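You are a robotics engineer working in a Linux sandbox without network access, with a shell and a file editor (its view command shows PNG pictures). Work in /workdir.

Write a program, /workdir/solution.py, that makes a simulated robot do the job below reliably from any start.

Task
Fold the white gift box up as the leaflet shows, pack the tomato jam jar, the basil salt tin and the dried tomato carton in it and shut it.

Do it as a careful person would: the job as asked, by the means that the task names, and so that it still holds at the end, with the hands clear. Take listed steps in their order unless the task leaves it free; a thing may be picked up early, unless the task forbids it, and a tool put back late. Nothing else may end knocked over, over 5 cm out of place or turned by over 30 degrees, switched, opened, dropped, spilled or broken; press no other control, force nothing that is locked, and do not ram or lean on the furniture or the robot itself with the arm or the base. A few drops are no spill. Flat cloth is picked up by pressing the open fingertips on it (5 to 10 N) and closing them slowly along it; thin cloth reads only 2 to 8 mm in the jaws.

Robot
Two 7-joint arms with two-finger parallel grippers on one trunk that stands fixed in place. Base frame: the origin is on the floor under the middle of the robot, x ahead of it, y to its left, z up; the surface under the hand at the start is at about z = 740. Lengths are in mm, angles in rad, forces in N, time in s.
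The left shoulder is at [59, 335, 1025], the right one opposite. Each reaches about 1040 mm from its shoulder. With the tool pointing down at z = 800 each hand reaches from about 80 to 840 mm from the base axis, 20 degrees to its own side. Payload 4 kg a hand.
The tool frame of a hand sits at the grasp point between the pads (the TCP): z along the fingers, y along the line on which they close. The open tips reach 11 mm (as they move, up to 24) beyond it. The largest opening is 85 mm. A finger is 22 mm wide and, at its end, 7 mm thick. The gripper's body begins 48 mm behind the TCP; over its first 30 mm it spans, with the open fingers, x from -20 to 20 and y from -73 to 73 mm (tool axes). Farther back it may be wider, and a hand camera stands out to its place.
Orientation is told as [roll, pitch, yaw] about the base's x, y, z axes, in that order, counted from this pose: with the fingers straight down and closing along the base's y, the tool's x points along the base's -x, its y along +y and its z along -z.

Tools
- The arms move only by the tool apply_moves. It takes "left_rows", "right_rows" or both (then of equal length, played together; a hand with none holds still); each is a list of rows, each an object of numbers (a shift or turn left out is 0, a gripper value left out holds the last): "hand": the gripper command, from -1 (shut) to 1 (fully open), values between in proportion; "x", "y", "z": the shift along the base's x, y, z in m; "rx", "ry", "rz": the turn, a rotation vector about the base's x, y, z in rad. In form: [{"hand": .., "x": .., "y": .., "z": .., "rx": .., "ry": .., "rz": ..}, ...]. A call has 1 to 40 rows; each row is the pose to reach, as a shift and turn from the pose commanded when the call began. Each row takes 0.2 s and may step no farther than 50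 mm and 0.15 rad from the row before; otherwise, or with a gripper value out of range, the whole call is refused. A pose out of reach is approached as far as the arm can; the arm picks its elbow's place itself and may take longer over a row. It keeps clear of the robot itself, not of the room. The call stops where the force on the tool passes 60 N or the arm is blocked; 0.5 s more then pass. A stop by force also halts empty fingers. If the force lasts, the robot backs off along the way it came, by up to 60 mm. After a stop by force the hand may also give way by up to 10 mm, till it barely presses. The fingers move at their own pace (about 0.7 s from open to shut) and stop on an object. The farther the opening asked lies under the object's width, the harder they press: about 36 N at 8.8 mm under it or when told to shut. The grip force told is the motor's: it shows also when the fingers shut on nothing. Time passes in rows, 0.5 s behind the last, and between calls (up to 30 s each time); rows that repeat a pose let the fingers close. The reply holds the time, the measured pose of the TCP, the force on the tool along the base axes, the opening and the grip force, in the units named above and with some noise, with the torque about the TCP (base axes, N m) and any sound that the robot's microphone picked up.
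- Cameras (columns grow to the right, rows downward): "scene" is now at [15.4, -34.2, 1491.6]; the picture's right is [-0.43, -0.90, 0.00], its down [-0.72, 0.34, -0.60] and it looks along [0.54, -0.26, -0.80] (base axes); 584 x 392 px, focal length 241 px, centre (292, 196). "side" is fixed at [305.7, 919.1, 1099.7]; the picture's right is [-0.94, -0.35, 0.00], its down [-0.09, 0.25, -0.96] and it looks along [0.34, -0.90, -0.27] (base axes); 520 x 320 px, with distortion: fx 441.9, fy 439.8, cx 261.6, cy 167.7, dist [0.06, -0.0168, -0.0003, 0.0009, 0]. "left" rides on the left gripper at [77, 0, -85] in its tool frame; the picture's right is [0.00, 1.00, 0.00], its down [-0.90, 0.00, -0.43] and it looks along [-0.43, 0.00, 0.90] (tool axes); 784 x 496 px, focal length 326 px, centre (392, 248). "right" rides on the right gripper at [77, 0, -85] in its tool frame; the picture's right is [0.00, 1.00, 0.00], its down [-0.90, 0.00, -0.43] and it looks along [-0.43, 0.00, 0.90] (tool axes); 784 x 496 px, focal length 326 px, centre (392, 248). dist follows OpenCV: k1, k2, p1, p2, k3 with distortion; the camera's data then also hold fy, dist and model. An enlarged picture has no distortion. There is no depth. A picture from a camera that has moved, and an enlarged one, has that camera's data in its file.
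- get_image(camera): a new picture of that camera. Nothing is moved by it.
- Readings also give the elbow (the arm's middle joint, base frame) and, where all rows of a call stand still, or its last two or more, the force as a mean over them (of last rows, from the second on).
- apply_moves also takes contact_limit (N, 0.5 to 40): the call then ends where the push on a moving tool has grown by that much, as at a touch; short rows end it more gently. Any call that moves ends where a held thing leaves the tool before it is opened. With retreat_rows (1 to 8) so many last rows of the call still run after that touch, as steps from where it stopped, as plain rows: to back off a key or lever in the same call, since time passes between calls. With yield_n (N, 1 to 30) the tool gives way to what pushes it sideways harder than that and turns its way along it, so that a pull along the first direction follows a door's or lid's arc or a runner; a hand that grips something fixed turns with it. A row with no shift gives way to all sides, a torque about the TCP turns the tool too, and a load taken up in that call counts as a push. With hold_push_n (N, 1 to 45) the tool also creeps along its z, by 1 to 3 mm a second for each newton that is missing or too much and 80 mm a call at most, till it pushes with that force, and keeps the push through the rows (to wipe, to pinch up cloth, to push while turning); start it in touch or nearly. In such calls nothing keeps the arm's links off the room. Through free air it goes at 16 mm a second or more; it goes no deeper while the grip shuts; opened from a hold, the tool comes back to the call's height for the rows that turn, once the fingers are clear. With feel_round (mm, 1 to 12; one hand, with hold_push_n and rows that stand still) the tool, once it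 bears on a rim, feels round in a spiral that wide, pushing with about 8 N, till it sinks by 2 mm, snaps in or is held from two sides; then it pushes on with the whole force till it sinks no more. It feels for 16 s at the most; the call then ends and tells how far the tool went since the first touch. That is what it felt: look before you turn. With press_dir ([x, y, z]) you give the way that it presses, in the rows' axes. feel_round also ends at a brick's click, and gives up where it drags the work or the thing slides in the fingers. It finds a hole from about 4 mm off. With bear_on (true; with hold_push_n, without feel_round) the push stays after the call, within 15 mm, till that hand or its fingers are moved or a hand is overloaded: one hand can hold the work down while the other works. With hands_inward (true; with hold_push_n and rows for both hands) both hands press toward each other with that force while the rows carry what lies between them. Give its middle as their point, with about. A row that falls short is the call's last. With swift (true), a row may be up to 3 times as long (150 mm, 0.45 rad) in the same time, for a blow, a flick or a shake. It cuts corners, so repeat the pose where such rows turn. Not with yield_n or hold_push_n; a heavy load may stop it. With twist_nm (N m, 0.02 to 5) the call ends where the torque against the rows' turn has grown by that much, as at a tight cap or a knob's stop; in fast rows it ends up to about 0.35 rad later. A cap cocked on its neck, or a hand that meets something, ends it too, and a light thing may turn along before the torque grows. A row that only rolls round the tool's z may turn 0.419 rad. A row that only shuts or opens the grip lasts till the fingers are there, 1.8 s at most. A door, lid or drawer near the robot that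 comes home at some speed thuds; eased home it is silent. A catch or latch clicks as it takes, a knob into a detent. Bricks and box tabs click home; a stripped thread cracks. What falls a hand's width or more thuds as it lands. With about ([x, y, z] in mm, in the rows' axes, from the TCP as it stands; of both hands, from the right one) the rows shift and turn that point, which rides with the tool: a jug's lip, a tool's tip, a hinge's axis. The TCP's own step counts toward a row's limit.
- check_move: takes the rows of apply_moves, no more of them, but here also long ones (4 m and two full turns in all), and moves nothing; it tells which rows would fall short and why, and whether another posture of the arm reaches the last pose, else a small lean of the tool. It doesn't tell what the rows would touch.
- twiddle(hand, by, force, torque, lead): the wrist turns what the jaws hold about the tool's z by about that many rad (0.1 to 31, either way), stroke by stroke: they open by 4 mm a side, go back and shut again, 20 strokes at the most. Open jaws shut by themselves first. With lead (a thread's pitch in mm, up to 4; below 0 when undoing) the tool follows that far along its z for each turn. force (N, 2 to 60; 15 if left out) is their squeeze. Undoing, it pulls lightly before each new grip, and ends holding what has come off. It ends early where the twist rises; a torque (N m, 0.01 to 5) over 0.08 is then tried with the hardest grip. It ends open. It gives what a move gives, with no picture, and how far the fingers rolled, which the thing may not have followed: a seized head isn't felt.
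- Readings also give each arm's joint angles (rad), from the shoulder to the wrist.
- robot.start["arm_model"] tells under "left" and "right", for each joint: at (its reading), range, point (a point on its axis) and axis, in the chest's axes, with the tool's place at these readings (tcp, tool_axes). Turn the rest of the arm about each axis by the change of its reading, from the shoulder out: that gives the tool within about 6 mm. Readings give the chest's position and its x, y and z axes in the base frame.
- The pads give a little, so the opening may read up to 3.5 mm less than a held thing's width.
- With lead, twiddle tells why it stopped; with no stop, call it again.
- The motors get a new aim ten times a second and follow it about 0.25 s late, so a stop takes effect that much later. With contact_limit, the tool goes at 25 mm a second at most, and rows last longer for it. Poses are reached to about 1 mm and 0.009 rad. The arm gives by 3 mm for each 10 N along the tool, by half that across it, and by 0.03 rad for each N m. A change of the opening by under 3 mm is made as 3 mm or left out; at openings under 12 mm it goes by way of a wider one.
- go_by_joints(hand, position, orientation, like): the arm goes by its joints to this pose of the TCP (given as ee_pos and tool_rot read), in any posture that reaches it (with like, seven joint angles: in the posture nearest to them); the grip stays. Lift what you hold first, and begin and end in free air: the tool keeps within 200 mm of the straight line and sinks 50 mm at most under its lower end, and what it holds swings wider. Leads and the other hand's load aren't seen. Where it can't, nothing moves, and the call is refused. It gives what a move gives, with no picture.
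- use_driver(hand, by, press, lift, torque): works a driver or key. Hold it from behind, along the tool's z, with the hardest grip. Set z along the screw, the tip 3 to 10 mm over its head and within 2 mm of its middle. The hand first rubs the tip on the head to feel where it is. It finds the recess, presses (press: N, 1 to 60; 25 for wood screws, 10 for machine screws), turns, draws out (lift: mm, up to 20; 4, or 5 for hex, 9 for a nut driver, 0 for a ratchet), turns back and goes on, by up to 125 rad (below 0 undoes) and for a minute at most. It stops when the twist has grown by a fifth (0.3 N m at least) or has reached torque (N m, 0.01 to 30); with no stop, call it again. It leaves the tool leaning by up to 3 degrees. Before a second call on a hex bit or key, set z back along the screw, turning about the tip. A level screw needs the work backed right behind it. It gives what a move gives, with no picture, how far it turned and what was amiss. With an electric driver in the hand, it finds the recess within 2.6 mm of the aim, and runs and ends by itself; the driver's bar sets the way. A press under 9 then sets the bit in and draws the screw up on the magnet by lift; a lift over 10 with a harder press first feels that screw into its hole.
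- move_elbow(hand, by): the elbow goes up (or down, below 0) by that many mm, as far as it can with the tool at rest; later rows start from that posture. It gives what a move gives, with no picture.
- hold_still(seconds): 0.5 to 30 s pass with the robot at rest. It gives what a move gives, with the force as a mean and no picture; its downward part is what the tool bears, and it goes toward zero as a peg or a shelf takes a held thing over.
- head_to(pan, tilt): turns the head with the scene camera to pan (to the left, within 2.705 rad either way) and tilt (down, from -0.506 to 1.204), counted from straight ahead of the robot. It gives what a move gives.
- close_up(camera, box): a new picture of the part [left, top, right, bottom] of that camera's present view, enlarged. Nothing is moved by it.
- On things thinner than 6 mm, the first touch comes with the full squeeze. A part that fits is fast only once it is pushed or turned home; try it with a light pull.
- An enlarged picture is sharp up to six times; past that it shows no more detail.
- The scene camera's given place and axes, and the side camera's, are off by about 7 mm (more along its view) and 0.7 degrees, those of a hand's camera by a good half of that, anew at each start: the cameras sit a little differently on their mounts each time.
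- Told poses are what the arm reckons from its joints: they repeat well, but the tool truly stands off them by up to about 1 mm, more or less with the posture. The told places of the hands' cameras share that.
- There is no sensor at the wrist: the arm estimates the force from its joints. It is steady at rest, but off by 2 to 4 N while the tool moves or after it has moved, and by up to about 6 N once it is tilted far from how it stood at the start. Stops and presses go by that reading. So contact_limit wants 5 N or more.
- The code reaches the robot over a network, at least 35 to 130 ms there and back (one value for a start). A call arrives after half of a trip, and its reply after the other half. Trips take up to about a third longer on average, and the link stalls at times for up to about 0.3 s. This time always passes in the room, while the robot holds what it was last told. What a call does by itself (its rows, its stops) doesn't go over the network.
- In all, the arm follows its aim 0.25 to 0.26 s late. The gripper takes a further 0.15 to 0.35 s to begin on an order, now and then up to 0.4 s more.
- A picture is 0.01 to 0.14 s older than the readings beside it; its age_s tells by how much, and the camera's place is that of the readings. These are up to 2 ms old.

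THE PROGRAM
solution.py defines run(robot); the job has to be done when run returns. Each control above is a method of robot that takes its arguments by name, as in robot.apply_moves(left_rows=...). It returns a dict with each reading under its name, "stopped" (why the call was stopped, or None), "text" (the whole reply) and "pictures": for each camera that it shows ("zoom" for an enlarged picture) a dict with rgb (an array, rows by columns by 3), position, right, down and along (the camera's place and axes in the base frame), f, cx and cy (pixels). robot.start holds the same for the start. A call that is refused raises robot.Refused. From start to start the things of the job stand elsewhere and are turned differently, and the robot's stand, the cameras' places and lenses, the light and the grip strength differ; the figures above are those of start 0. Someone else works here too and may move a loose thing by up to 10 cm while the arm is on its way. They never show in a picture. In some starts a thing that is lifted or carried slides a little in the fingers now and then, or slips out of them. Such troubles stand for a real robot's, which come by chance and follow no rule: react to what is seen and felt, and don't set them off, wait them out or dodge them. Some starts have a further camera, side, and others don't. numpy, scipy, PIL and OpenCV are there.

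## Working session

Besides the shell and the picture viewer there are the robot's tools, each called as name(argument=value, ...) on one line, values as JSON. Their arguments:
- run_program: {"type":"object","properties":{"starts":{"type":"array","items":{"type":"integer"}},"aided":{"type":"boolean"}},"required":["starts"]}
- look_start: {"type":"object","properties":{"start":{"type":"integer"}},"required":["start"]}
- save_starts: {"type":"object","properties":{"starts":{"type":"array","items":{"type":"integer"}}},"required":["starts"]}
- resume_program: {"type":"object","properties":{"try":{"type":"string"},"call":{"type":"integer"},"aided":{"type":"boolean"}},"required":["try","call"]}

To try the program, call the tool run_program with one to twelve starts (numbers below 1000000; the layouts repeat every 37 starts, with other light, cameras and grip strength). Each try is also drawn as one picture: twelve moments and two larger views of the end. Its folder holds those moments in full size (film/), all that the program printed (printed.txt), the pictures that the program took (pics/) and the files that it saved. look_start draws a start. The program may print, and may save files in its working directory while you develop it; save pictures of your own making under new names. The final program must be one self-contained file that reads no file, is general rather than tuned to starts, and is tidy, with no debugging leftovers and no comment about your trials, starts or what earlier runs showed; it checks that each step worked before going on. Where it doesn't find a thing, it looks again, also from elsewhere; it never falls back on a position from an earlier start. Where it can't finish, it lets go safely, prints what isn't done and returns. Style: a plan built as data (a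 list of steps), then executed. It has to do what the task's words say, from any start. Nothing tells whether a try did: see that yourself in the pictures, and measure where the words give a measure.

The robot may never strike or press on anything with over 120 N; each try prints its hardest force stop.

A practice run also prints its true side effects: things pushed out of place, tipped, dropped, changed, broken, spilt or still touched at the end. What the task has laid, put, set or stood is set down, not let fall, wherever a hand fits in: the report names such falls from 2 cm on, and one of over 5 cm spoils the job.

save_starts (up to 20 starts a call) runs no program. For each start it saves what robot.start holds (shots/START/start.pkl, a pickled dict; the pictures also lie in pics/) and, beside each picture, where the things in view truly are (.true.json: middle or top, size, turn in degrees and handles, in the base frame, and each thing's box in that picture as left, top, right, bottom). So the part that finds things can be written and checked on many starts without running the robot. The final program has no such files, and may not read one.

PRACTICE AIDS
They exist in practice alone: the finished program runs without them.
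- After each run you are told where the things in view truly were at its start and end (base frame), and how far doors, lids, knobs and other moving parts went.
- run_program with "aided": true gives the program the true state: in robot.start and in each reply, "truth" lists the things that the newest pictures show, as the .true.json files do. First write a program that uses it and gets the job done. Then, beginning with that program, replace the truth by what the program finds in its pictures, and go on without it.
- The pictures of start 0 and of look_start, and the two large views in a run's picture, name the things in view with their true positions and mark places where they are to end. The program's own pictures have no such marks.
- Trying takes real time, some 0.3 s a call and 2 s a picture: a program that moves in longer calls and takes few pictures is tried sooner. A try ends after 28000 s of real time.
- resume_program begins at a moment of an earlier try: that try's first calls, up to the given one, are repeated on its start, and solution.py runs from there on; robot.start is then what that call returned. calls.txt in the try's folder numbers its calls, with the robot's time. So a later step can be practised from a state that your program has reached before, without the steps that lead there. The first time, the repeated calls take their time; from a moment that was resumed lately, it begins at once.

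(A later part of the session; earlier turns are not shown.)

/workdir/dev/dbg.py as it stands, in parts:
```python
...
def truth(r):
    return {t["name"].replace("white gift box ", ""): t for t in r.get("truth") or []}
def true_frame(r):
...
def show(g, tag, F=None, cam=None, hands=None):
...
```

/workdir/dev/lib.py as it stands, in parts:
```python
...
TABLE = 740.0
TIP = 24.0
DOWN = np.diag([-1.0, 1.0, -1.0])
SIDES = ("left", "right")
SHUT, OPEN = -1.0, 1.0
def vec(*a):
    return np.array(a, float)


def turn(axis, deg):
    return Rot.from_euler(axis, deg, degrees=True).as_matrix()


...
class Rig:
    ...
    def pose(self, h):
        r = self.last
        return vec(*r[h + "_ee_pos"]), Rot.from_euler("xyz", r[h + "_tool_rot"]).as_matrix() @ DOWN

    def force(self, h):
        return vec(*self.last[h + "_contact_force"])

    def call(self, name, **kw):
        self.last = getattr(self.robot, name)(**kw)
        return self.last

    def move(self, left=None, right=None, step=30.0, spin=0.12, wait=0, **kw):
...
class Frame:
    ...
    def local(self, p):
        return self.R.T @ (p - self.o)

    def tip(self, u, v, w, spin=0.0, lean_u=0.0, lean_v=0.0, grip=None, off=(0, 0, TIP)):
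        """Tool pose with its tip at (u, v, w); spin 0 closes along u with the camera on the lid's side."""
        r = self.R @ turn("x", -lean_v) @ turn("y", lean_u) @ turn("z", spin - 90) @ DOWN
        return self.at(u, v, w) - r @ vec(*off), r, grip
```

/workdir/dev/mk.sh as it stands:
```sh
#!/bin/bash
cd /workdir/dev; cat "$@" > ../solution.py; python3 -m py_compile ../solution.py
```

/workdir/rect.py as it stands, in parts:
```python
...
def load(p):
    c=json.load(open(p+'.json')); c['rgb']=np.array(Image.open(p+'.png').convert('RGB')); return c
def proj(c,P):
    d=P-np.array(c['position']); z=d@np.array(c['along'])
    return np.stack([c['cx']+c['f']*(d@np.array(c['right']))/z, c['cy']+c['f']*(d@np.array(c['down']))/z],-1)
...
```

run_program(starts=[19], aided=true)

```text
start 19: the program ran to its end; ended at 94 s after 25 calls; force stops 0; side effects: gift is still touched; picture: runs/007_start19/film.png
truly, at the start (base frame, mm): white gift box middle [543.0, 70.0, 741.0], turned 82.0 degrees; tomato jam jar middle [776.0, -75.0, 759.0], turned 177.0 degrees; white gift box inside top [542.0, 70.0, 743.0], turned 82.0 degrees; basil salt tin middle [490.0, -127.0, 753.0], turned -69.0 degrees; dried tomato carton middle [597.0, -149.0, 753.0], turned 21.0 degrees; white gift box right back ear middle [454.0, 194.0, 741.0], turned to 0.0 degrees (shut 90.0, open 0.0); white gift box back wall middle [439.0, 84.0, 741.0], turned to -0.0 degrees (shut 90.0, open 0.0); white gift box right lid wing middle [350.0, 198.0, 741.0], turned to 0.0 degrees (shut 90.0, open 0.0); white gift box lid middle [339.0, 98.0, 741.0], turned to 0.0 degrees (shut 90.0, open 0.0); white gift box right side middle [559.0, 179.0, 741.0], turned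 to 0.0 degrees (shut 90.0, open 0.0); white gift box left back ear middle [424.0, -25.0, 741.0], turned to 0.0 degrees (shut 90.0, open 0.0); white gift box left side middle [528.0, -40.0, 741.0], turned to 0.0 degrees (shut 90.0, open 0.0); white gift box left lid wing middle [322.0, -1.0, 741.0], turned to 0.0 degrees (shut 90.0, open 0.0); white gift box lid flap middle [244.0, 111.0, 741.0], turned to 0.0 degrees (shut 90.0, open 0.0); white gift box left front ear middle [635.0, -54.0, 741.0], turned to -0.0 degrees (shut 90.0, open 0.0); white gift box right front ear middle [665.0, 165.0, 741.0], turned to -0.0 degrees (shut 90.0, open 0.0)
truly, at the end (base frame, mm): white gift box middle [546.0, 73.0, 741.0], turned 82.0 degrees; tomato jam jar middle [776.0, -75.0, 759.0], turned 177.0 degrees; white gift box inside top [545.0, 73.0, 743.0], turned 82.0 degrees; basil salt tin middle [490.0, -127.0, 753.0], turned -69.0 degrees; dried tomato carton middle [597.0, -149.0, 753.0], turned 21.0 degrees; white gift box right side middle [562.0, 182.0, 742.0], turned to 0.1 degrees (shut 90.0, open 0.0); white gift box left side middle [531.0, -37.0, 742.0], turned to 0.0 degrees (shut 90.0, open 0.0); white gift box right back ear middle [458.0, 197.0, 742.0], turned to 0.0 degrees (shut 90.0, open 0.0); white gift box left back ear middle [427.0, -22.0, 742.0], turned to 0.0 degrees (shut 90.0, open 0.0); white gift box right front ear middle [669.0, 167.0, 742.0], turned to 0.0 degrees (shut 90.0, open 0.0); white gift box back wall middle [442.0, 88.0, 741.0], turned to 0.0 degrees (shut 90.0, open 0.0); white gift box front wall middle [651.0, 57.0, 742.0], turned to 0.0 degrees (shut 90.0, open 0.0); white gift box left front ear middle [637.0, -52.0,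 742.0], turned to 0.0 degrees (shut 90.0, open 0.0); white gift box wall top middle [678.0, 54.0, 742.0], turned to -0.0 degrees (shut 90.0, open 0.0); white gift box inner wall middle [705.0, 50.0, 742.0], turned to -0.0 degrees (shut 90.0, open 0.0); white gift box right lid wing middle [354.0, 202.0, 742.0], turned to 0.0 degrees (shut 90.0, open 0.0)
truly, parts that move: white gift box right back ear turns from 90 (shut) to 0 (open) degrees: 0 at the start, 0 to 0 on the way, 0 at the end; white gift box back wall turns from 90 (shut) to 0 (open) degrees: -0 at the start, -0 to -0 on the way, 0 at the end; white gift box right lid wing turns from 90 (shut) to 0 (open) degrees: 0 at the start, 0 to 0 on the way, 0 at the end; white gift box lid turns from 90 (shut) to 0 (open) degrees: 0 at the start, 0 to 0 on the way, -0 at the end; white gift box right side turns from 90 (shut) to 0 (open) degrees: 0 at the start, 0 to 0.1 on the way, 0.1 at the end; white gift box left back ear turns from 90 (shut) to 0 (open) degrees: 0 at the start, 0 to 0 on the way, 0 at the end; white gift box left side turns from 90 (shut) to 0 (open) degrees: 0 at the start, 0 to 0 on the way, 0 at the end; white gift box left lid wing turns from 90 (shut) to 0 (open) degrees: 0 at the start, 0 to 0 on the way, 0 at the end
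[pre9] t=12.1 Ltip=[145.6,0.7,1.0] e=8.8 f=[14,-2,0] box=[544.0,71.0,741.0],82.0,0 
[th20] t=13.8 Ltip=[134.0,0.8,14.1] e=1.0 f=[1,-1,1] box=[544.0,70.0,741.0],82.0,0 
[th40] t=15.4 Ltip=[127.4,1.0,26.2] e=1.1 f=[1,0,0] box=[544.0,71.0,741.0],82.0,0 
[th60] t=17.1 Ltip=[117.2,0.0,35.9] e=1.1 f=[2,-2,0] box=[544.0,71.0,741.0],82.0,0 
[off] t=20.1 Ltip=[159.4,1.5,9.6] e=1.6 f=[0,-3,-1] box=[545.0,71.0,741.0],82.0,0 
[th60] t=23.3 Ltip=[122.9,0.5,12.5] e=0.7 f=[3,-2,2] box=[545.0,71.0,741.0],82.0,0 
[off] t=25.0 Ltip=[161.7,0.1,12.3] e=0.4 f=[0,0,1] box=[545.0,71.0,741.0],82.0,0 
[th75] t=29.2 Ltip=[110.6,0.2,22.0] e=0.9 f=[2,-1,2] box=[545.0,71.0,741.0],82.0,0 
[off] t=30.9 Ltip=[149.9,0.8,22.5] e=1.1 f=[2,-2,1] box=[545.0,71.0,741.0],82.0,0 
[th90] t=34.9 Ltip=[98.5,0.5,30.2] e=0.7 f=[1,-1,-2] box=[545.0,71.0,741.0],82.0,0 
[off] t=36.7 Ltip=[137.2,0.5,30.5] e=1.0 f=[2,-1,-1] box=[545.0,71.0,741.0],82.0,0 
[th105] t=40.3 Ltip=[90.8,0.2,30.3] e=0.7 f=[0,-1,0] box=[545.0,71.0,741.0],82.0,0 
[off] t=41.9 Ltip=[130.2,0.7,30.2] e=0.8 f=[0,-1,0] box=[545.0,72.0,741.0],82.0,0 
[th120] t=45.6 Ltip=[82.6,0.8,29.9] e=0.8 f=[2,-1,2] box=[546.0,72.0,741.0],82.0,0 
[off] t=47.2 Ltip=[120.9,0.4,30.4] e=1.0 f=[1,0,0] box=[546.0,72.0,741.0],82.0,0 
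[th135] t=51.1 Ltip=[76.5,0.6,25.7] e=1.0 f=[0,-1,-1] box=[546.0,72.0,741.0],82.0,0 
[off] t=52.7 Ltip=[114.4,0.5,25.5] e=1.0 f=[1,-1,-1] box=[546.0,72.0,741.0],82.0,0 
[still] t=63.4 Ltip=[114.4,0.5,25.5] e=1.0 f=[1,-1,-1] box=[546.0,72.0,741.0],82.0,0 
[still] t=94.1 Ltip=[114.4,0.4,25.5] e=0.9 f=[1,-1,-1] box=[546.0,73.0,741.0],82.0,0
```

```bash
cd /workdir/dev; cat > e1.py <<'E'

def run(robot):
    g = Rig(robot); F = true_frame(robot.start); L=["left"]
    robot.get_image(camera="side")
    g.move(left=[F.tip(150, 0, 60, 90, grip=SHUT)], right=[F.tip(-60, 0, 60, 0, lean_u=-20, grip=SHUT)])
    g.move(left=[F.tip(150, 0, 10, 90)], right=[F.tip(-60, 0, 10, 0, lean_u=-20)], wait=2)
    g.move(right=[F.tip(-60, 0, -12, 0, lean_u=-20)], step=3, wait=3)
    def trial(name, spin, lean, grip, off, pre, w0, step):
        P=lambda u,w: F.tip(u,0,w,spin,lean_u=lean,grip=grip,off=off)
        p,r=g.cmd["left"]
        g.move(left=[(p+vec(0,10,30),r),P(142,40),P(142,8)],wait=3)
        g.move(left=[P(142,w0),P(134.6-pre,w0)],step=3,wait=1)
        out=[]
        for th in (0,4,8,12,16):
            t=math.radians(th)
            if th: g.move(left=[P(86.5+(48.1-pre)*math.cos(t),w0+(48-pre)*math.sin(t))],step=step)
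            p,r=g.pose("left"); q=F.local(p+r@vec(*off)); f=F.R.T@g.force("left"); a=truth(g.last)["right side"]["now"]
            out.append(f"u{q[0]:.1f} w{q[2]:.1f} f{f[0]:.0f},{f[2]:.0f} h{48*math.sin(math.radians(a)):.1f}")
        print(name," | ".join(out), g.last["stopped"] or "")
        g.move(left=[P(150,15)],step=10)
    trial("x slow",90,0,SHUT,(11,0,24),9,0.5,1)
    trial("x fast",90,0,SHUT,(11,0,24),9,0.5,4)
    trial("x low",90,0,SHUT,(11,0,24),9,-1.5,4)
    trial("x in5",90,-5,SHUT,(11,0,24),9,-0.5,4)
    trial("x in5 14",90,-5,SHUT,(11,0,24),14,-0.5,4)
    trial("yback",0,-4,SHUT,(0,-7,24),9,-0.5,4)
    trial("pad",0,4,OPEN,(0,42.5,11),9,-0.5,4)
    trial("pad5",0,4,OPEN,(0,42.5,11),5,-0.5,4)
    robot.get_image(camera="left")
E
./mk.sh lib.py dbg.py e1.py
```

```text
(no output)
```

run_program(starts=[19], aided=true)

```text
start 19: the program ran to its end; ended at 90 s after 61 calls; force stops 0; side effects: gift is still touched; picture: runs/008_start19/film.png
truly, at the start (base frame, mm): white gift box middle [543.0, 70.0, 741.0], turned 82.0 degrees; tomato jam jar middle [776.0, -75.0, 759.0], turned 177.0 degrees; white gift box inside top [542.0, 70.0, 743.0], turned 82.0 degrees; basil salt tin middle [490.0, -127.0, 753.0], turned -69.0 degrees; dried tomato carton middle [597.0, -149.0, 753.0], turned 21.0 degrees; white gift box right back ear middle [454.0, 194.0, 741.0], turned to 0.0 degrees (shut 90.0, open 0.0); white gift box back wall middle [439.0, 84.0, 741.0], turned to -0.0 degrees (shut 90.0, open 0.0); white gift box right lid wing middle [350.0, 198.0, 741.0], turned to 0.0 degrees (shut 90.0, open 0.0); white gift box lid middle [339.0, 98.0, 741.0], turned to 0.0 degrees (shut 90.0, open 0.0); white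 gift box right side middle [559.0, 179.0, 741.0], turned to 0.0 degrees (shut 90.0, open 0.0); white gift box left back ear middle [424.0, -25.0, 741.0], turned to 0.0 degrees (shut 90.0, open 0.0); white gift box left side middle [528.0, -40.0, 741.0], turned to 0.0 degrees (shut 90.0, open 0.0); white gift box left lid wing middle [322.0, -1.0, 741.0], turned to 0.0 degrees (shut 90.0, open 0.0); white gift box lid flap middle [244.0, 111.0, 741.0], turned to 0.0 degrees (shut 90.0, open 0.0); white gift box left front ear middle [635.0, -54.0, 741.0], turned to -0.0 degrees (shut 90.0, open 0.0); white gift box right front ear middle [665.0, 165.0, 741.0], turned to -0.0 degrees (shut 90.0, open 0.0)
truly, at the end (base frame, mm): white gift box middle [546.0, 70.0, 741.0], turned 82.0 degrees; tomato jam jar middle [776.0, -75.0, 759.0], turned 177.0 degrees; white gift box inside top [545.0, 71.0, 743.0], turned 82.0 degrees; basil salt tin middle [490.0, -127.0, 753.0], turned -69.0 degrees; dried tomato carton middle [597.0, -149.0, 753.0], turned 21.0 degrees; white gift box right side middle [561.0, 180.0, 742.0], turned to 0.1 degrees (shut 90.0, open 0.0); white gift box left side middle [531.0, -39.0, 742.0], turned to 0.0 degrees (shut 90.0, open 0.0); white gift box right back ear middle [457.0, 194.0, 742.0], turned to 0.0 degrees (shut 90.0, open 0.0); white gift box right front ear middle [668.0, 165.0, 742.0], turned to 0.0 degrees (shut 90.0, open 0.0); white gift box left back ear middle [427.0, -25.0, 742.0], turned to 0.0 degrees (shut 90.0, open 0.0); white gift box left front ear middle [638.0, -54.0, 742.0], turned to -0.0 degrees (shut 90.0, open 0.0); white gift box back wall middle [441.0, 85.0, 741.0], turned to 0.0 degrees (shut 90.0,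 open 0.0); white gift box front wall middle [651.0, 56.0, 742.0], turned to 0.0 degrees (shut 90.0, open 0.0); white gift box wall top middle [678.0, 52.0, 742.0], turned to -0.0 degrees (shut 90.0, open 0.0); white gift box inner wall middle [705.0, 49.0, 742.0], turned to -0.0 degrees (shut 90.0, open 0.0); white gift box right lid wing middle [352.0, 198.0, 742.0], turned to -0.0 degrees (shut 90.0, open 0.0)
truly, parts that move: white gift box right back ear turns from 90 (shut) to 0 (open) degrees: 0 at the start, 0 to 0 on the way, 0 at the end; white gift box back wall turns from 90 (shut) to 0 (open) degrees: -0 at the start, -0 to -0 on the way, 0 at the end; white gift box right lid wing turns from 90 (shut) to 0 (open) degrees: 0 at the start, 0 to 0 on the way, -0 at the end; white gift box lid turns from 90 (shut) to 0 (open) degrees: 0 at the start, 0 to 0 on the way, 0 at the end; white gift box right side turns from 90 (shut) to 0 (open) degrees: 0 at the start, 0 to 12.3 on the way, 0.1 at the end; white gift box left back ear turns from 90 (shut) to 0 (open) degrees: 0 at the start, 0 to 0 on the way, 0 at the end; white gift box left side turns from 90 (shut) to 0 (open) degrees: 0 at the start, 0 to 0 on the way, 0 at the end; white gift box left lid wing turns from 90 (shut) to 0 (open) degrees: 0 at the start, 0 to 0 on the way, 0 at the end
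x slow u134.8 w0.9 f13,3 h-0.0 | u134.9 w1.9 f13,0 h1.0 | u134.7 w4.8 f12,-1 h3.9 | u134.0 w7.7 f12,-2 h6.8 | u133.5 w9.8 f13,-2 h9.0 
x fast u135.0 w0.7 f14,4 h-0.0 | u134.7 w2.4 f13,1 h1.7 | u134.6 w5.1 f12,0 h4.4 | u134.1 w7.2 f14,-1 h6.4 | u133.8 w9.2 f14,-1 h8.5 
x low u135.1 w-0.2 f13,3 h0.0 | u135.1 w0.0 f13,-0 h0.2 | u134.9 w2.6 f15,-1 h2.4 | u134.6 w5.5 f14,-2 h5.5 | u134.2 w7.0 f14,-2 h7.3 
x in5 u135.3 w0.1 f12,0 h0.0 | u135.2 w1.2 f12,-1 h1.5 | u135.1 w3.4 f13,-2 h3.7 | u134.6 w6.0 f14,-2 h6.2 | u134.2 w8.5 f15,-2 h8.9 
x in5 14 u135.0 w-0.0 f19,2 h-0.0 | u135.1 w1.4 f19,-2 h1.4 | u134.5 w3.5 f19,-2 h3.3 | u134.3 w5.6 f19,-2 h5.5 | u133.6 w7.9 f19,-1 h7.8 
yback u133.0 w-0.2 f11,0 h-0.0 | u132.9 w1.2 f11,-1 h1.5 | u132.8 w3.6 f10,-2 h3.8 | u132.4 w5.9 f10,-2 h6.2 | u131.9 w8.8 f11,-3 h9.1 
pad u134.3 w0.1 f10,0 h0.0 | u134.0 w1.8 f9,-1 h1.8 | u133.9 w4.2 f11,-1 h3.9 | u133.4 w6.7 f11,-1 h6.8 | u132.8 w9.3 f12,-1 h9.4 
pad5 u134.3 w0.2 f8,1 h0.0 | u133.9 w2.2 f7,-1 h2.2 | u133.9 w4.8 f8,-2 h4.6 | u133.5 w7.7 f7,-3 h7.8 | u133.0 w10.2 f7,-3 h10.2
```

```bash
cd /workdir/dev; cat > e1.py <<'E'

def run(robot):
    g = Rig(robot); F = true_frame(robot.start); L=["left"]
    robot.get_image(camera="side")
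    g.move(left=[F.tip(150, 0, 60, 90, grip=SHUT)], right=[F.tip(-60, 0, 60, 0, lean_u=-20, grip=SHUT)])
    g.move(left=[F.tip(150, 0, 10, 90)], right=[F.tip(-60, 0, 10, 0, lean_u=-20)], wait=2)
    g.move(right=[F.tip(-60, 0, -12, 0, lean_u=-20)], step=3, wait=3)
    def trial(h,s,name, spin, lean, grip, off, pre, w0, step):
        P=lambda u,w: F.tip(s*u,0,w,spin,lean_u=s*lean,grip=grip,off=off)
        p,r=g.cmd[h]
        mv=lambda path,**k: g.move(**{h:path},**k)
        mv([(p+vec(0,0,30),r),P(142,40),P(142,8)],wait=3)
        mv([P(142,w0),P(134.6-pre,w0)],step=3,wait=1)
        out=[]
        for th in (0,10,20,30,40,50,60,70):
            t=math.radians(th)
            if th: mv([P(86.5+(48.1-pre)*math.cos(t),1.5+w0+(48-pre)*math.sin(t))],step=step)
            p,r=g.pose(h); q=F.local(p+r@vec(*off)); f=F.R.T@g.force(h); a=truth(g.last)[name]["now"]
            out.append(f"u{q[0]:.1f} w{q[2]:.1f} f{f[0]:.0f},{f[2]:.0f} a{a:.1f}")
        print(name," | ".join(out), g.last["stopped"] or "")
        mv([P(110,60),P(160,60),P(160,10)],step=15); show(g,"off",F,hands=[h])
    trial("left",1,"right side",90,-5,SHUT,(11,0,24),9,-0.5,3)
    for th in (75, 90, 105, 120, 135):
        t = math.radians(th)
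        w = {60:12, 75:22, 135:25}.get(th,30)
        reach = 48*math.cos(t)+1.5 if th<90 else (w-1.5)/math.tan(t)+1.5/math.sin(t)
        g.move(left=[F.tip(150, 0, w, 90),F.tip(86.5 + reach + 11, 0, w, 90)], step=6, wait=2); show(g, f"th{th}", F, hands=L)
        g.move(left=[F.tip(150, 0, w, 90)], step=10, wait=1); show(g, f"off", F, hands=L)
    g.call("hold_still", seconds=20); show(g, "still", F, hands=L)
    g.move(left=[F.tip(150, 0, 90, 90),F.tip(30, 0, 90, 90,lean_u=15)],right=[F.tip(-60, 0, 80, 0, lean_u=-20),F.tip(-130, 0, 80, 0)])
    g.move(left=[F.tip(30, 0, 10, 90,lean_u=15)]); g.move(left=[F.tip(30, 0, -12, 90,lean_u=15)],step=3)
    F=true_frame(g.last)
    trial("right",-1,"left side",0,4,OPEN,(0,-42.5,11),9,-0.5,3)
    robot.get_image(camera="side")
E
./mk.sh lib.py dbg.py e1.py
```

```text
(no output)
```

run_program(starts=[19], aided=true)

```text
start 19: the program ran to its end; ended at 95 s after 39 calls; force stops 0; side effects: gift is still touched; picture: runs/009_start19/film.png
truly, at the start (base frame, mm): white gift box middle [543.0, 70.0, 741.0], turned 82.0 degrees; tomato jam jar middle [776.0, -75.0, 759.0], turned 177.0 degrees; white gift box inside top [542.0, 70.0, 743.0], turned 82.0 degrees; basil salt tin middle [490.0, -127.0, 753.0], turned -69.0 degrees; dried tomato carton middle [597.0, -149.0, 753.0], turned 21.0 degrees; white gift box right back ear middle [454.0, 194.0, 741.0], turned to 0.0 degrees (shut 90.0, open 0.0); white gift box back wall middle [439.0, 84.0, 741.0], turned to -0.0 degrees (shut 90.0, open 0.0); white gift box right lid wing middle [350.0, 198.0, 741.0], turned to 0.0 degrees (shut 90.0, open 0.0); white gift box lid middle [339.0, 98.0, 741.0], turned to 0.0 degrees (shut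 90.0, open 0.0); white gift box right side middle [559.0, 179.0, 741.0], turned to 0.0 degrees (shut 90.0, open 0.0); white gift box left back ear middle [424.0, -25.0, 741.0], turned to 0.0 degrees (shut 90.0, open 0.0); white gift box left side middle [528.0, -40.0, 741.0], turned to 0.0 degrees (shut 90.0, open 0.0); white gift box left lid wing middle [322.0, -1.0, 741.0], turned to 0.0 degrees (shut 90.0, open 0.0); white gift box lid flap middle [244.0, 111.0, 741.0], turned to 0.0 degrees (shut 90.0, open 0.0); white gift box left front ear middle [635.0, -54.0, 741.0], turned to -0.0 degrees (shut 90.0, open 0.0); white gift box right front ear middle [665.0, 165.0, 741.0], turned to -0.0 degrees (shut 90.0, open 0.0)
truly, at the end (base frame, mm): white gift box middle [553.0, 72.0, 741.0], turned 81.0 degrees; tomato jam jar middle [776.0, -75.0, 759.0], turned 177.0 degrees; white gift box inside top [551.0, 73.0, 743.0], turned 81.0 degrees; basil salt tin middle [490.0, -127.0, 753.0], turned -69.0 degrees; dried tomato carton middle [597.0, -149.0, 753.0], turned 21.0 degrees; white gift box left side middle [535.0, -36.0, 747.0], turned to 11.9 degrees (shut 90.0, open 0.0); white gift box right side middle [568.0, 168.0, 763.0], turned to 65.2 degrees (shut 90.0, open 0.0); white gift box left back ear middle [431.0, -19.0, 746.0], turned to 0.1 degrees (shut 90.0, open 0.0); white gift box back wall middle [448.0, 90.0, 742.0], turned to 0.0 degrees (shut 90.0, open 0.0); white gift box left front ear middle [641.0, -54.0, 746.0], turned to 0.0 degrees (shut 90.0, open 0.0); white gift box right back ear middle [465.0, 185.0, 763.0], turned to 0.0 degrees (shut 90.0, open 0.0); white gift box front wall middle [657.0, 55.0, 742.0], turned to 0.1 degrees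 (shut 90.0, open 0.0); white gift box right front ear middle [674.0, 150.0, 763.0], turned to 0.0 degrees (shut 90.0, open 0.0); white gift box wall top middle [684.0, 51.0, 742.0], turned to -0.0 degrees (shut 90.0, open 0.0); white gift box inner wall middle [711.0, 46.0, 742.0], turned to -0.0 degrees (shut 90.0, open 0.0); white gift box lid middle [349.0, 106.0, 742.0], turned to -0.0 degrees (shut 90.0, open 0.0)
truly, parts that move: white gift box right back ear turns from 90 (shut) to 0 (open) degrees: 0 at the start, 0 to 0 on the way, 0 at the end; white gift box back wall turns from 90 (shut) to 0 (open) degrees: -0 at the start, -0 to 0.1 on the way, 0 at the end; white gift box right lid wing turns from 90 (shut) to 0 (open) degrees: 0 at the start, 0 to 0 on the way, 0 at the end; white gift box lid turns from 90 (shut) to 0 (open) degrees: 0 at the start, 0 to 0 on the way, -0 at the end; white gift box right side turns from 90 (shut) to 0 (open) degrees: 0 at the start, 0 to 125.4 on the way, 65.2 at the end; white gift box left back ear turns from 90 (shut) to 0 (open) degrees: 0 at the start, 0 to 0.1 on the way, 0.1 at the end; white gift box left side turns from 90 (shut) to 0 (open) degrees: 0 at the start, 0 to 32.5 on the way, 11.9 at the end; white gift box left lid wing turns from 90 (shut) to 0 (open) degrees: 0 at the start, 0 to 0 on the way, 0 at the end
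right side u134.7 w-0.2 f13,1 a0.0 | u134.1 w6.4 f11,-3 a7.8 | u132.9 w12.5 f12,-4 a15.3 | u130.3 w19.7 f13,-1 a24.6 | u126.6 w26.7 f14,1 a34.0 | u122.1 w32.6 f14,5 a42.9 | u115.0 w39.1 f12,6 a54.4 | u107.0 w43.9 f11,11 a65.7 
[off] t=23.9 Ltip=[170.8,1.0,11.4] e=1.1 f=[2,-1,-1] box=[544.0,70.0,741.0],82.0,0 RS=30
[th75] t=27.1 Ltip=[129.7,-1.5,32.1] e=20.4 f=[25,3,19] box=[545.0,68.0,741.0],82.0,0 RS=45
[off] t=28.7 Ltip=[149.3,0.7,22.6] e=1.2 f=[1,-1,1] box=[545.0,68.0,741.0],82.0,0 RS=30
[th90] t=32.0 Ltip=[98.7,0.4,30.2] e=0.6 f=[2,-1,1] box=[546.0,68.0,741.0],82.0,0 RS=30
[off] t=34.0 Ltip=[150.2,0.8,30.5] e=0.9 f=[1,-1,-1] box=[546.0,68.0,741.0],82.0,0 RS=30
[th105] t=37.3 Ltip=[91.3,0.2,31.1] e=1.1 f=[2,0,0] box=[546.0,68.0,741.0],82.0,0 RS=30
[off] t=39.3 Ltip=[150.0,0.4,30.8] e=0.9 f=[2,-1,0] box=[546.0,68.0,741.0],82.0,0 RS=30
[th120] t=42.9 Ltip=[82.6,0.4,30.3] e=0.5 f=[2,-3,1] box=[546.0,68.0,741.0],82.0,0 RS=30
[off] t=45.2 Ltip=[149.8,0.9,30.7] e=1.2 f=[1,-1,2] box=[546.0,69.0,741.0],82.0,0 RS=30
[th135] t=49.0 Ltip=[79.7,0.8,25.4] e=3.5 f=[5,-2,0] box=[547.0,68.0,741.0],81.0,0 RS=125
[off] t=51.4 Ltip=[149.9,0.1,25.5] e=0.5 f=[0,-3,0] box=[547.0,68.0,741.0],81.0,0 RS=65
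[still] t=72.1 Ltip=[149.9,0.2,25.4] e=0.5 f=[0,-3,0] box=[548.0,69.0,741.0],81.0,0 RS=65
left side u-133.7 w-0.1 f-9,4 a-0.0 | u-133.1 w5.1 f-8,-1 a6.1 | u-131.9 w11.3 f-10,-2 a13.8 | u-129.3 w18.5 f-12,-0 a23.1 | u-125.7 w23.3 f-13,-2 a28.6 | u-124.6 w25.1 f-14,-8 a31.2 | u-120.7 w26.8 f-17,-10 a32.5 | u-112.7 w26.5 f-15,-13 a11.9 
[off] t=94.3 Rtip=[-116.9,0.3,0.7] e=0.7 f=[0,-2,0] box=[553.0,72.0,741.0],81.0,0 LS=12 RS=65
```

```bash
cd /workdir
cat > topm.py <<'E'
import pickle,numpy as np,cv2
from PIL import Image
from rect import proj
W=Image.new('RGB',(300*6,230*5))
for s in range(27):
    d=pickle.load(open(f'shots/{s}/start.pkl','rb')); c=d['pictures']['scene']
    X,Y=np.meshgrid(np.arange(1070,150,-4.),np.arange(700,-500,-4.),indexing='ij')
    q=proj(c,np.stack([X,Y,X*0+740],-1)).astype(np.float32)-.5
    im=cv2.remap(c['rgb'],q[...,0],q[...,1],cv2.INTER_LINEAR)
    im=np.clip(im*(110/im[im>0].mean()),0,255).astype(np.uint8)
    for x in (300,800): cv2.line(im,(0,(1070-x)//4),(300,(1070-x)//4),(0,255,0))
    for y in (0,400,-400): cv2.line(im,((700-y)//4,0),((700-y)//4,230),(0,255,255))
    cv2.putText(im,str(s),(5,20),0,.6,(255,255,0),2)
    W.paste(Image.fromarray(im),((s%6)*300,(s//6)*230))
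W.save('/tmp/a.png')
E
python3 topm.py
```

```text
(no output)
```

View /tmp/a.png

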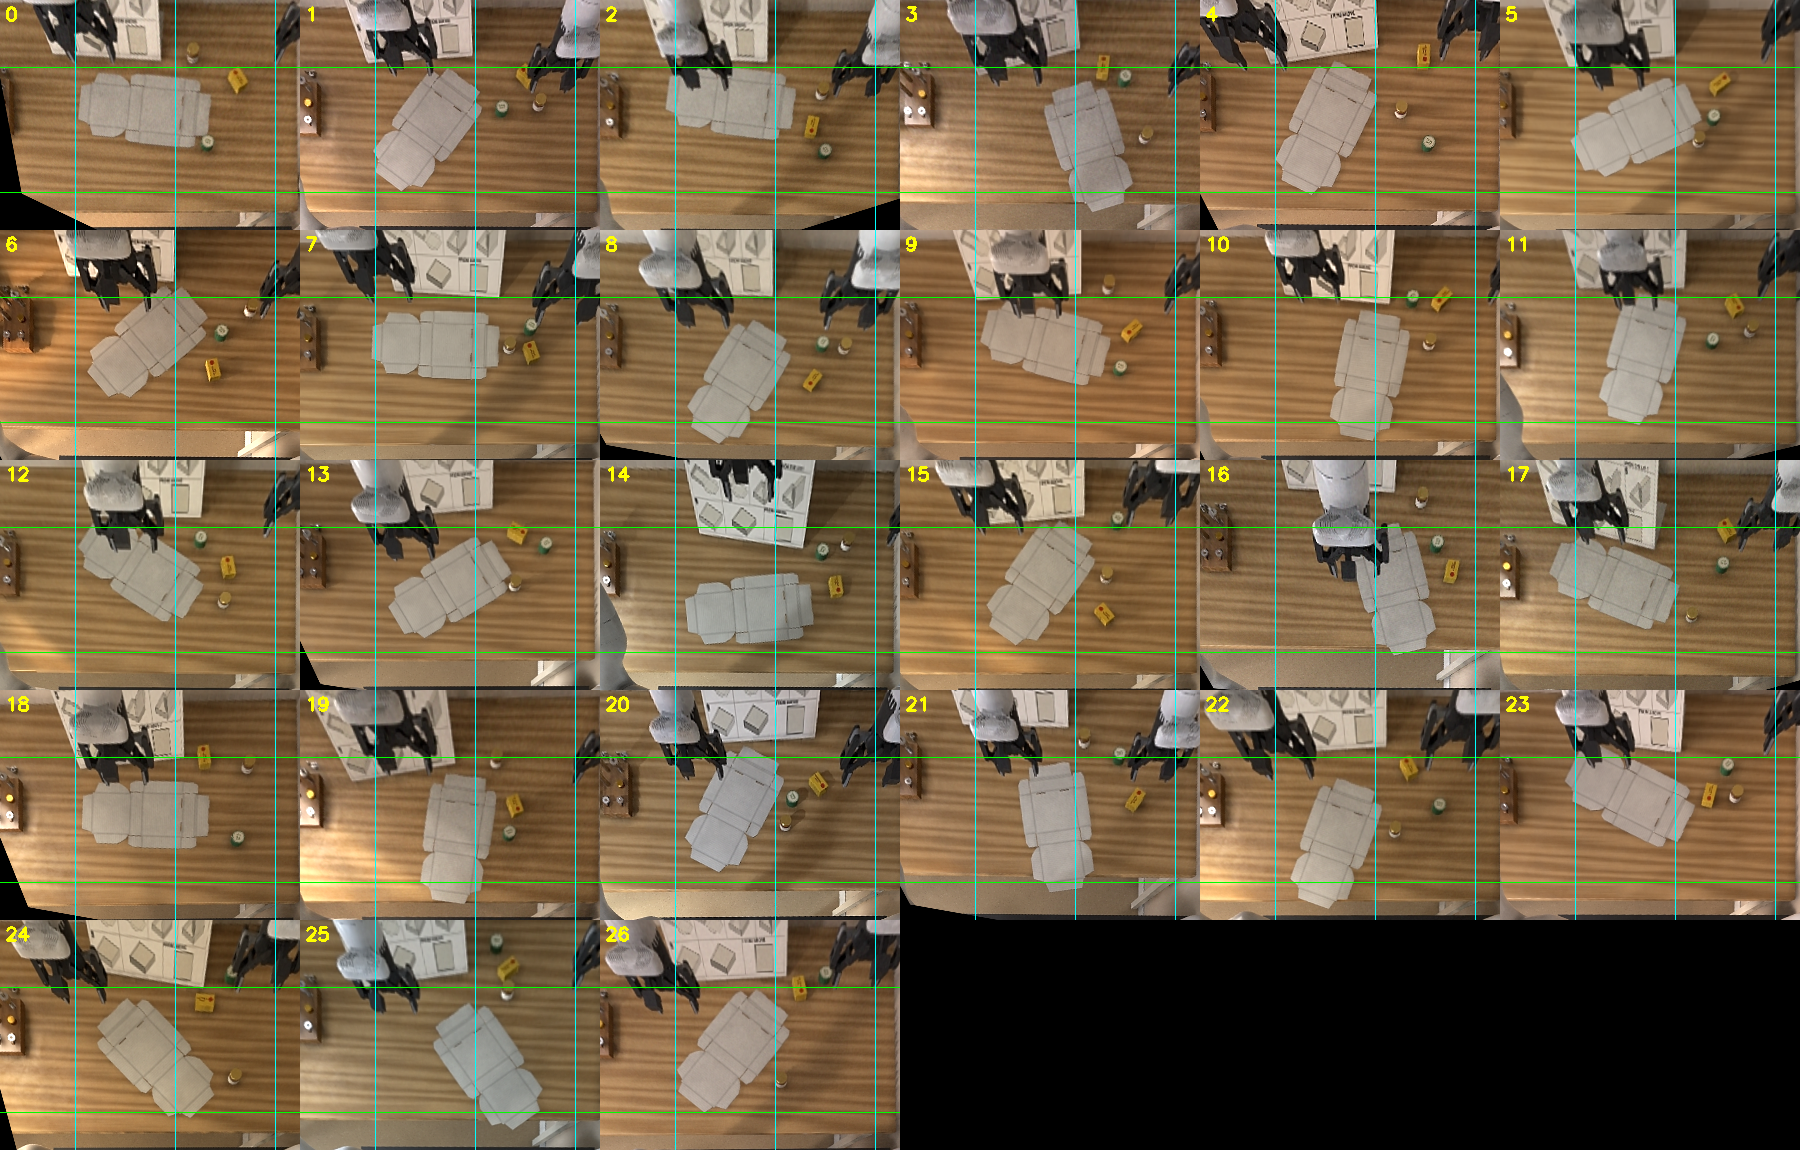

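```bash
cd /workdir
cd dev; python3 - <<'E'
s=open('lib.py').read()
s+='''

HAND = {1: "left", -1: "right"}
SIGN = {"left": 1, "right": -1}
SAFE = 110.0


def heading(h, r):
    """Turn of the tool about the vertical, unwrapped into the span that the wrist allows."""
    z = r[:, 2]
    axis = np.cross(z, [0, 0, -1])
    n = np.linalg.norm(axis)
    upright = Rot.from_rotvec(axis / n * math.atan2(n, -z[2])).as_matrix() @ r if n > 1e-9 else r
    a = SIGN[h] * math.degrees(math.atan2(-upright[1, 0], -upright[0, 0]))
    return SIGN[h] * ((a + 45) % 360 - 45)


def route(g, h, goal, height=SAFE):
    """Waypoints up, across and down to the goal, turning the long way where the wrist needs it."""
    p, r = g.cmd[h]
    top = max(TABLE + TIP + height, goal[0][2])
    a, b = vec(p[0], p[1], max(p[2], min(top, p[2] + 400))), vec(goal[0][0], goal[0][1], top)
    h0, h1 = heading(h, r), heading(h, goal[1])
    t0, t1 = (Rot.from_matrix(q @ DOWN @ turn("z", -k)).as_rotvec() for q, k in ((r, h0), (goal[1], h1)))
    path = [(a, r)]
    for k in np.linspace(0, 1, 5)[1:]:
        path.append((a + (b - a) * k, Rot.from_rotvec(t0 + (t1 - t0) * k).as_matrix() @ turn("z", h0 + (h1 - h0) * k) @ DOWN, goal[2]))
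    return path + [goal]


def travel(g, height=SAFE, **goals):
    return g.move(**{h: route(g, h, q, height) for h, q in goals.items()}, step=40, spin=0.145, wait=1)
'''
open('lib.py','w').write(s)
E
cat > ops.py <<'E'


def go(g, h, path, **kw):
    return g.move(**{h: path}, **kw)


def posture(g):
    for h in SIDES:
        g.call("go_by_joints", hand=h, position=[450, SIGN[h] * 250, 980], orientation=[0, 0, math.pi], like=[-0.1, 0.4, -0.5, 1.6, 0.2, 1.2, -0.3])
        g.cmd[h] = g.pose(h)


def drag(g, F, goal, v=30.0):
    spin = 180 - (F.yaw + goal.yaw) / 2 + 90 + 0
    spin = 180
    P = lambda f, w: f.tip(0, v, w, spin, grip=OPEN, off=(0, 0, 11))
    travel(g, left=P(F, 15))
    go(g, "left", [P(F, -3)], step=4, wait=1); show(g, "press", F, hands=["left"])
    path = [P(Frame(*(F.o[:2] + (goal.o[:2] - F.o[:2]) * k), F.yaw + (goal.yaw - F.yaw) * k), -3) for k in np.linspace(0, 1, 9)[1:]]
    go(g, "left", path, step=8, spin=0.05, wait=1); show(g, "dragged", goal, hands=["left"])
    go(g, "left", [P(goal, 15)], step=8)


def hold_pose(F, s, u, v, w, lean=15, lean_v=0):
    return F.tip(u, v, w, s * 270, lean_u=s * lean, lean_v=lean_v, grip=SHUT)


def lift_edge(g, h, P, hinge, length, top, pre=9.0):
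    """P(a, w): pose with the finger's leading edge a out from the middle and w high."""
    go(g, h, [P(hinge + length + 8, -0.5)], step=4, wait=1)
    go(g, h, [P(hinge + length - pre, -0.5)], step=3, wait=1)
    arc = [P(hinge + (length - pre) * math.cos(t), 1.0 + (length - pre) * math.sin(t)) for t in np.radians(np.arange(5, top + 1, 5))]
    go(g, h, arc, step=3.5)


def fold_side(g, F, s, over=168):
    h, o = HAND[s], HAND[-s]
    P = lambda a, w, lean=-5: F.tip(s * a, 0, w, s * 270, lean_u=s * lean, grip=SHUT, off=(-11, 0, TIP))
    travel(g, **{h: P(143, 12), o: hold_pose(F, -s, -s * 45, 0, 12)})
    go(g, o, [hold_pose(F, -s, -s * 45, 0, -12)], step=4, wait=1)
    lift_edge(g, h, P, 86.5, 48.1, 65); show(g, "lifted", F)
    go(g, h, [P(112, 55), P(142, 50), P(142, 8, 0)], step=12, wait=1); show(g, "rest", F, hands=[h])
    path = [P(130, 8, 0), P(105, 14, 0), P(88, 30, 0)]
    for t in np.radians(np.arange(100, over + 1, (over - 100) / 8)):
        path.append(P(86.5 + 32 * math.cos(t) + 1.5 * math.sin(t), 1.5 + 32 * math.sin(t) - 1.5 * math.cos(t), 0))
    go(g, h, path, step=5, wait=2); show(g, "over", F)
    go(g, h, [P(62, 25, 0), P(80, 36, 0), P(110, 36, 0)], step=8, wait=1); show(g, "rest", F, hands=[h])


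def fold_ear(g, F, s, e, over=168):
    h, o = HAND[s], HAND[-s]
    def P(phi, r=40.0, w=12.0, gap=0.0):
        t = math.radians(phi)
        d, n = vec(-math.sin(t), math.cos(t)), vec(math.cos(t), math.sin(t))
        c = vec(86.5, 78.3) + r * d + (1.5 + gap + 11 * abs(n[0]) + 7 * abs(n[1])) * n
        return F.tip(s * c[0], e * c[1], w, s * 270, grip=SHUT)
    travel(g, **{h: P(0, gap=14), o: hold_pose(F, -s, -s * 45, -e * 20, 12)})
    go(g, o, [hold_pose(F, -s, -s * 45, -e * 20, -9)], step=4, wait=1)
    go(g, h, [P(a) for a in np.linspace(0, over, 18)], step=8, wait=2); show(g, "ear over", F)
    go(g, h, [P(a) for a in np.linspace(over, 70, 8)], step=12, wait=1); show(g, "ear rest", F, hands=[h])
E
cat > e2.py <<'E'

def run(robot):
    g = Rig(robot); F = true_frame(robot.start)
    posture(g); show(g,"posture"); print(g.last["left_joint angles"], g.last["right_joint angles"])
    g.call("get_image", camera="scene")
    drag(g, F, Frame(470, 170, 90)); F = true_frame(g.last)
    travel(g, left=F.tip(200,0,120,270,grip=SHUT)); g.call("get_image", camera="scene"); F = true_frame(g.last); print(F.o,F.yaw)
    for s in (1,-1):
        fold_side(g, F, s); F = true_frame(g.last)
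    for s in (1,-1):
        fold_ear(g, F, s, -1); F = true_frame(g.last)
    print(g.last["left_joint angles"], g.last["right_joint angles"])
    travel(g, left=F.tip(200,0,120,270), right=F.tip(-200,0,120,-270))
    show(g,"end",F,"scene")
E
./mk.sh lib.py dbg.py ops.py e2.py
```

```text
(no output)
```

run_program(starts=[4], aided=true)

```text
start 4: the program ran to its end; ended at 114 s after 35 calls; force stops 0; side effects: none; picture: runs/010_start4/film.png
truly, at the start (base frame, mm): white gift box middle [597.0, 168.0, 741.0], turned 64.0 degrees; tomato jam jar middle [598.0, -97.0, 759.0], turned 9.0 degrees; white gift box inside top [596.0, 168.0, 743.0], turned 64.0 degrees; basil salt tin middle [475.0, -203.0, 753.0], turned -123.0 degrees; dried tomato carton middle [805.0, -182.0, 753.0], turned 0.0 degrees; white gift box back wall middle [502.0, 214.0, 741.0], turned to -0.0 degrees (shut 90.0, open 0.0); white gift box lid middle [412.0, 257.0, 741.0], turned to 0.0 degrees (shut 90.0, open 0.0); white gift box right back ear middle [551.0, 313.0, 741.0], turned to 0.0 degrees (shut 90.0, open 0.0); white gift box right lid wing middle [452.0, 349.0, 741.0], turned to 0.0 degrees (shut 90.0, open 0.0); white gift box left lid wing middle [365.0, 168.0, 741.0], turned to 0.0 degrees (shut 90.0, open 0.0); white gift box left back ear middle [455.0, 114.0, 741.0], turned to 0.0 degrees (shut 90.0, open 0.0); white gift box lid flap middle [325.0, 299.0, 741.0], turned to 0.0 degrees (shut 90.0, open 0.0); white gift box right side middle [645.0, 267.0, 741.0], turned to 0.0 degrees (shut 90.0, open 0.0); white gift box left side middle [549.0, 68.0, 741.0], turned to 0.0 degrees (shut 90.0, open 0.0); white gift box front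 wall middle [693.0, 122.0, 741.0], turned to -0.0 degrees (shut 90.0, open 0.0); white gift box right front ear middle [742.0, 221.0, 741.0], turned to -0.0 degrees (shut 90.0, open 0.0)
truly, at the end (base frame, mm): white gift box middle [484.0, 171.0, 742.0], turned 78.0 degrees; tomato jam jar middle [598.0, -97.0, 759.0], turned 9.0 degrees; white gift box inside top [482.0, 171.0, 743.0], turned 78.0 degrees; basil salt tin middle [475.0, -203.0, 753.0], turned -123.0 degrees; dried tomato carton middle [805.0, -182.0, 753.0], turned 0.0 degrees; white gift box right side middle [507.0, 279.0, 743.0], turned to 3.3 degrees (shut 90.0, open 0.0); white gift box left side middle [461.0, 62.0, 742.0], turned to 2.0 degrees (shut 90.0, open 0.0); white gift box right back ear middle [404.0, 300.0, 743.0], turned to 0.0 degrees (shut 90.0, open 0.0); white gift box left back ear middle [359.0, 84.0, 742.0], turned to 0.0 degrees (shut 90.0, open 0.0); white gift box left front ear middle [567.0, 40.0, 742.0], turned to 0.0 degrees (shut 90.0, open 0.0); white gift box right front ear middle [612.0, 257.0, 743.0], turned to 0.0 degrees (shut 90.0, open 0.0); white gift box back wall middle [381.0, 192.0, 742.0], turned to -0.0 degrees (shut 90.0, open 0.0); white gift box front wall middle [588.0, 149.0, 742.0], turned to 0.0 degrees (shut 90.0, open 0.0); white gift box right lid wing middle [300.0, 312.0, 742.0], turned to 0.0 degrees (shut 90.0, open 0.0); white gift box left lid wing middle [259.0, 115.0, 742.0], turned to 0.0 degrees (shut 90.0, open 0.0); white gift box wall top middle [614.0, 143.0, 742.0], turned to -0.0 degrees (shut 90.0, open 0.0)
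truly, parts that move: white gift box back wall turns from 90 (shut) to 0 (open) degrees: -0 at the start, -0 to -0 on the way, -0 at the end; white gift box lid turns from 90 (shut) to 0 (open) degrees: 0 at the start, 0 to 0.1 on the way, 0 at the end; white gift box right back ear turns from 90 (shut) to 0 (open) degrees: 0 at the start, 0 to 0 on the way, 0 at the end; white gift box right lid wing turns from 90 (shut) to 0 (open) degrees: 0 at the start, 0 to 0 on the way, 0 at the end; white gift box left lid wing turns from 90 (shut) to 0 (open) degrees: 0 at the start, 0 to 0 on the way, 0 at the end; white gift box left back ear turns from 90 (shut) to 0 (open) degrees: 0 at the start, 0 to 0 on the way, 0 at the end; white gift box lid flap turns from 90 (shut) to 0 (open) degrees: 0 at the start, 0 to 0 on the way, 0 at the end; white gift box right side turns from 90 (shut) to 0 (open) degrees: 0 at the start, 0 to 3.3 on the way, 3.3 at the end
[posture] t=18.7 Ltip=[450.2,249.7,956.0] e=0.0 f=[0,1,0] Rtip=[450.1,-249.9,956.1] e=0.0 f=[0,1,0] box=[597.0,168.0,741.0],64.0,0 
[-0.117, 0.314, -0.415, 1.737, 0.138, 1.121, -0.337] [-0.134, 0.318, -0.44, 1.735, 0.15, 1.126, -0.351]
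[press] t=23.8 Ltip=[0.2,30.1,-10.4] e=5.6 f=[-2,3,12] box=[597.0,168.0,741.0],64.0,0 
[dragged] t=29.2 Ltip=[0.1,26.2,-11.3] e=5.9 f=[0,-5,8] box=[484.0,170.0,741.0],78.0,0 
[481. 169. 740.] 78.41735315618438
[lifted] t=48.1 Ltip=[114.1,0.0,38.0] e=0.6 f=[0,-1,0] Rtip=[-44.5,-0.7,5.0] e=17.0 f=[-8,5,27] box=[482.0,170.0,741.0],78.0,0 RS=3
[rest] t=50.7 Ltip=[153.5,0.8,8.6] e=1.1 f=[0,0,0] box=[482.0,170.0,741.0],78.0,0 RS=3
[over] t=56.4 Ltip=[67.0,0.6,9.5] e=0.8 f=[-2,0,0] Rtip=[-43.7,-0.9,5.0] e=17.1 f=[-8,4,27] box=[482.0,170.0,741.0],78.0,0 RS=3
[rest] t=59.2 Ltip=[120.8,0.3,36.5] e=0.6 f=[-1,-1,0] box=[482.0,171.0,741.0],78.0,0 RS=3
[lifted] t=71.3 Ltip=[45.5,0.2,4.9] e=16.9 f=[0,8,37] Rtip=[-114.6,1.2,37.7] e=1.4 f=[-1,0,0] box=[483.0,170.0,741.0],78.0,0 LS=2 RS=3
[rest] t=74.6 Rtip=[-153.5,0.2,7.8] e=0.6 f=[0,0,2] box=[483.0,170.0,741.0],78.0,0 LS=2 RS=3
[over] t=80.4 Ltip=[45.5,-0.2,4.9] e=16.9 f=[0,8,36] Rtip=[-67.1,0.3,9.0] e=0.9 f=[0,2,1] box=[483.0,170.0,741.0],78.0,0 LS=2 RS=3
[rest] t=83.2 Rtip=[-121.3,-0.3,36.6] e=0.7 f=[1,1,1] box=[483.0,170.0,741.0],78.0,0 LS=2 RS=3
[ear over] t=93.9 Ltip=[65.1,-41.2,12.1] e=0.9 f=[-1,0,1] Rtip=[-43.7,18.6,4.9] e=14.0 f=[-7,4,25] box=[484.0,171.0,741.0],78.0,0 LS=2 RS=3
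[ear rest] t=96.5 Ltip=[52.6,-102.0,12.1] e=1.1 f=[-1,-1,0] box=[484.0,171.0,741.0],78.0,0 LS=2 RS=3
[ear over] t=108.3 Ltip=[45.1,20.4,5.0] e=14.0 f=[0,6,31] Rtip=[-65.3,-42.3,12.0] e=0.4 f=[0,1,0] box=[484.0,171.0,741.0],78.0,0 LS=2 RS=3
[ear rest] t=110.9 Rtip=[-53.5,-103.1,11.7] e=0.5 f=[0,2,1] box=[484.0,171.0,741.0],78.0,0 LS=2 RS=3
[-0.028, 0.728, -0.134, 1.904, -0.302, 0.567, -1.178] [0.71, 1.126, 0.049, 0.84, -0.044, 1.182, -2.45]
[end] t=114.3 Ltip=[200.2,0.2,119.6] e=0.5 f=[-1,1,0] Rtip=[-200.3,-0.2,119.1] e=0.9 f=[0,0,0] box=[484.0,171.0,742.0],78.0,0 LS=2 RS=3
```

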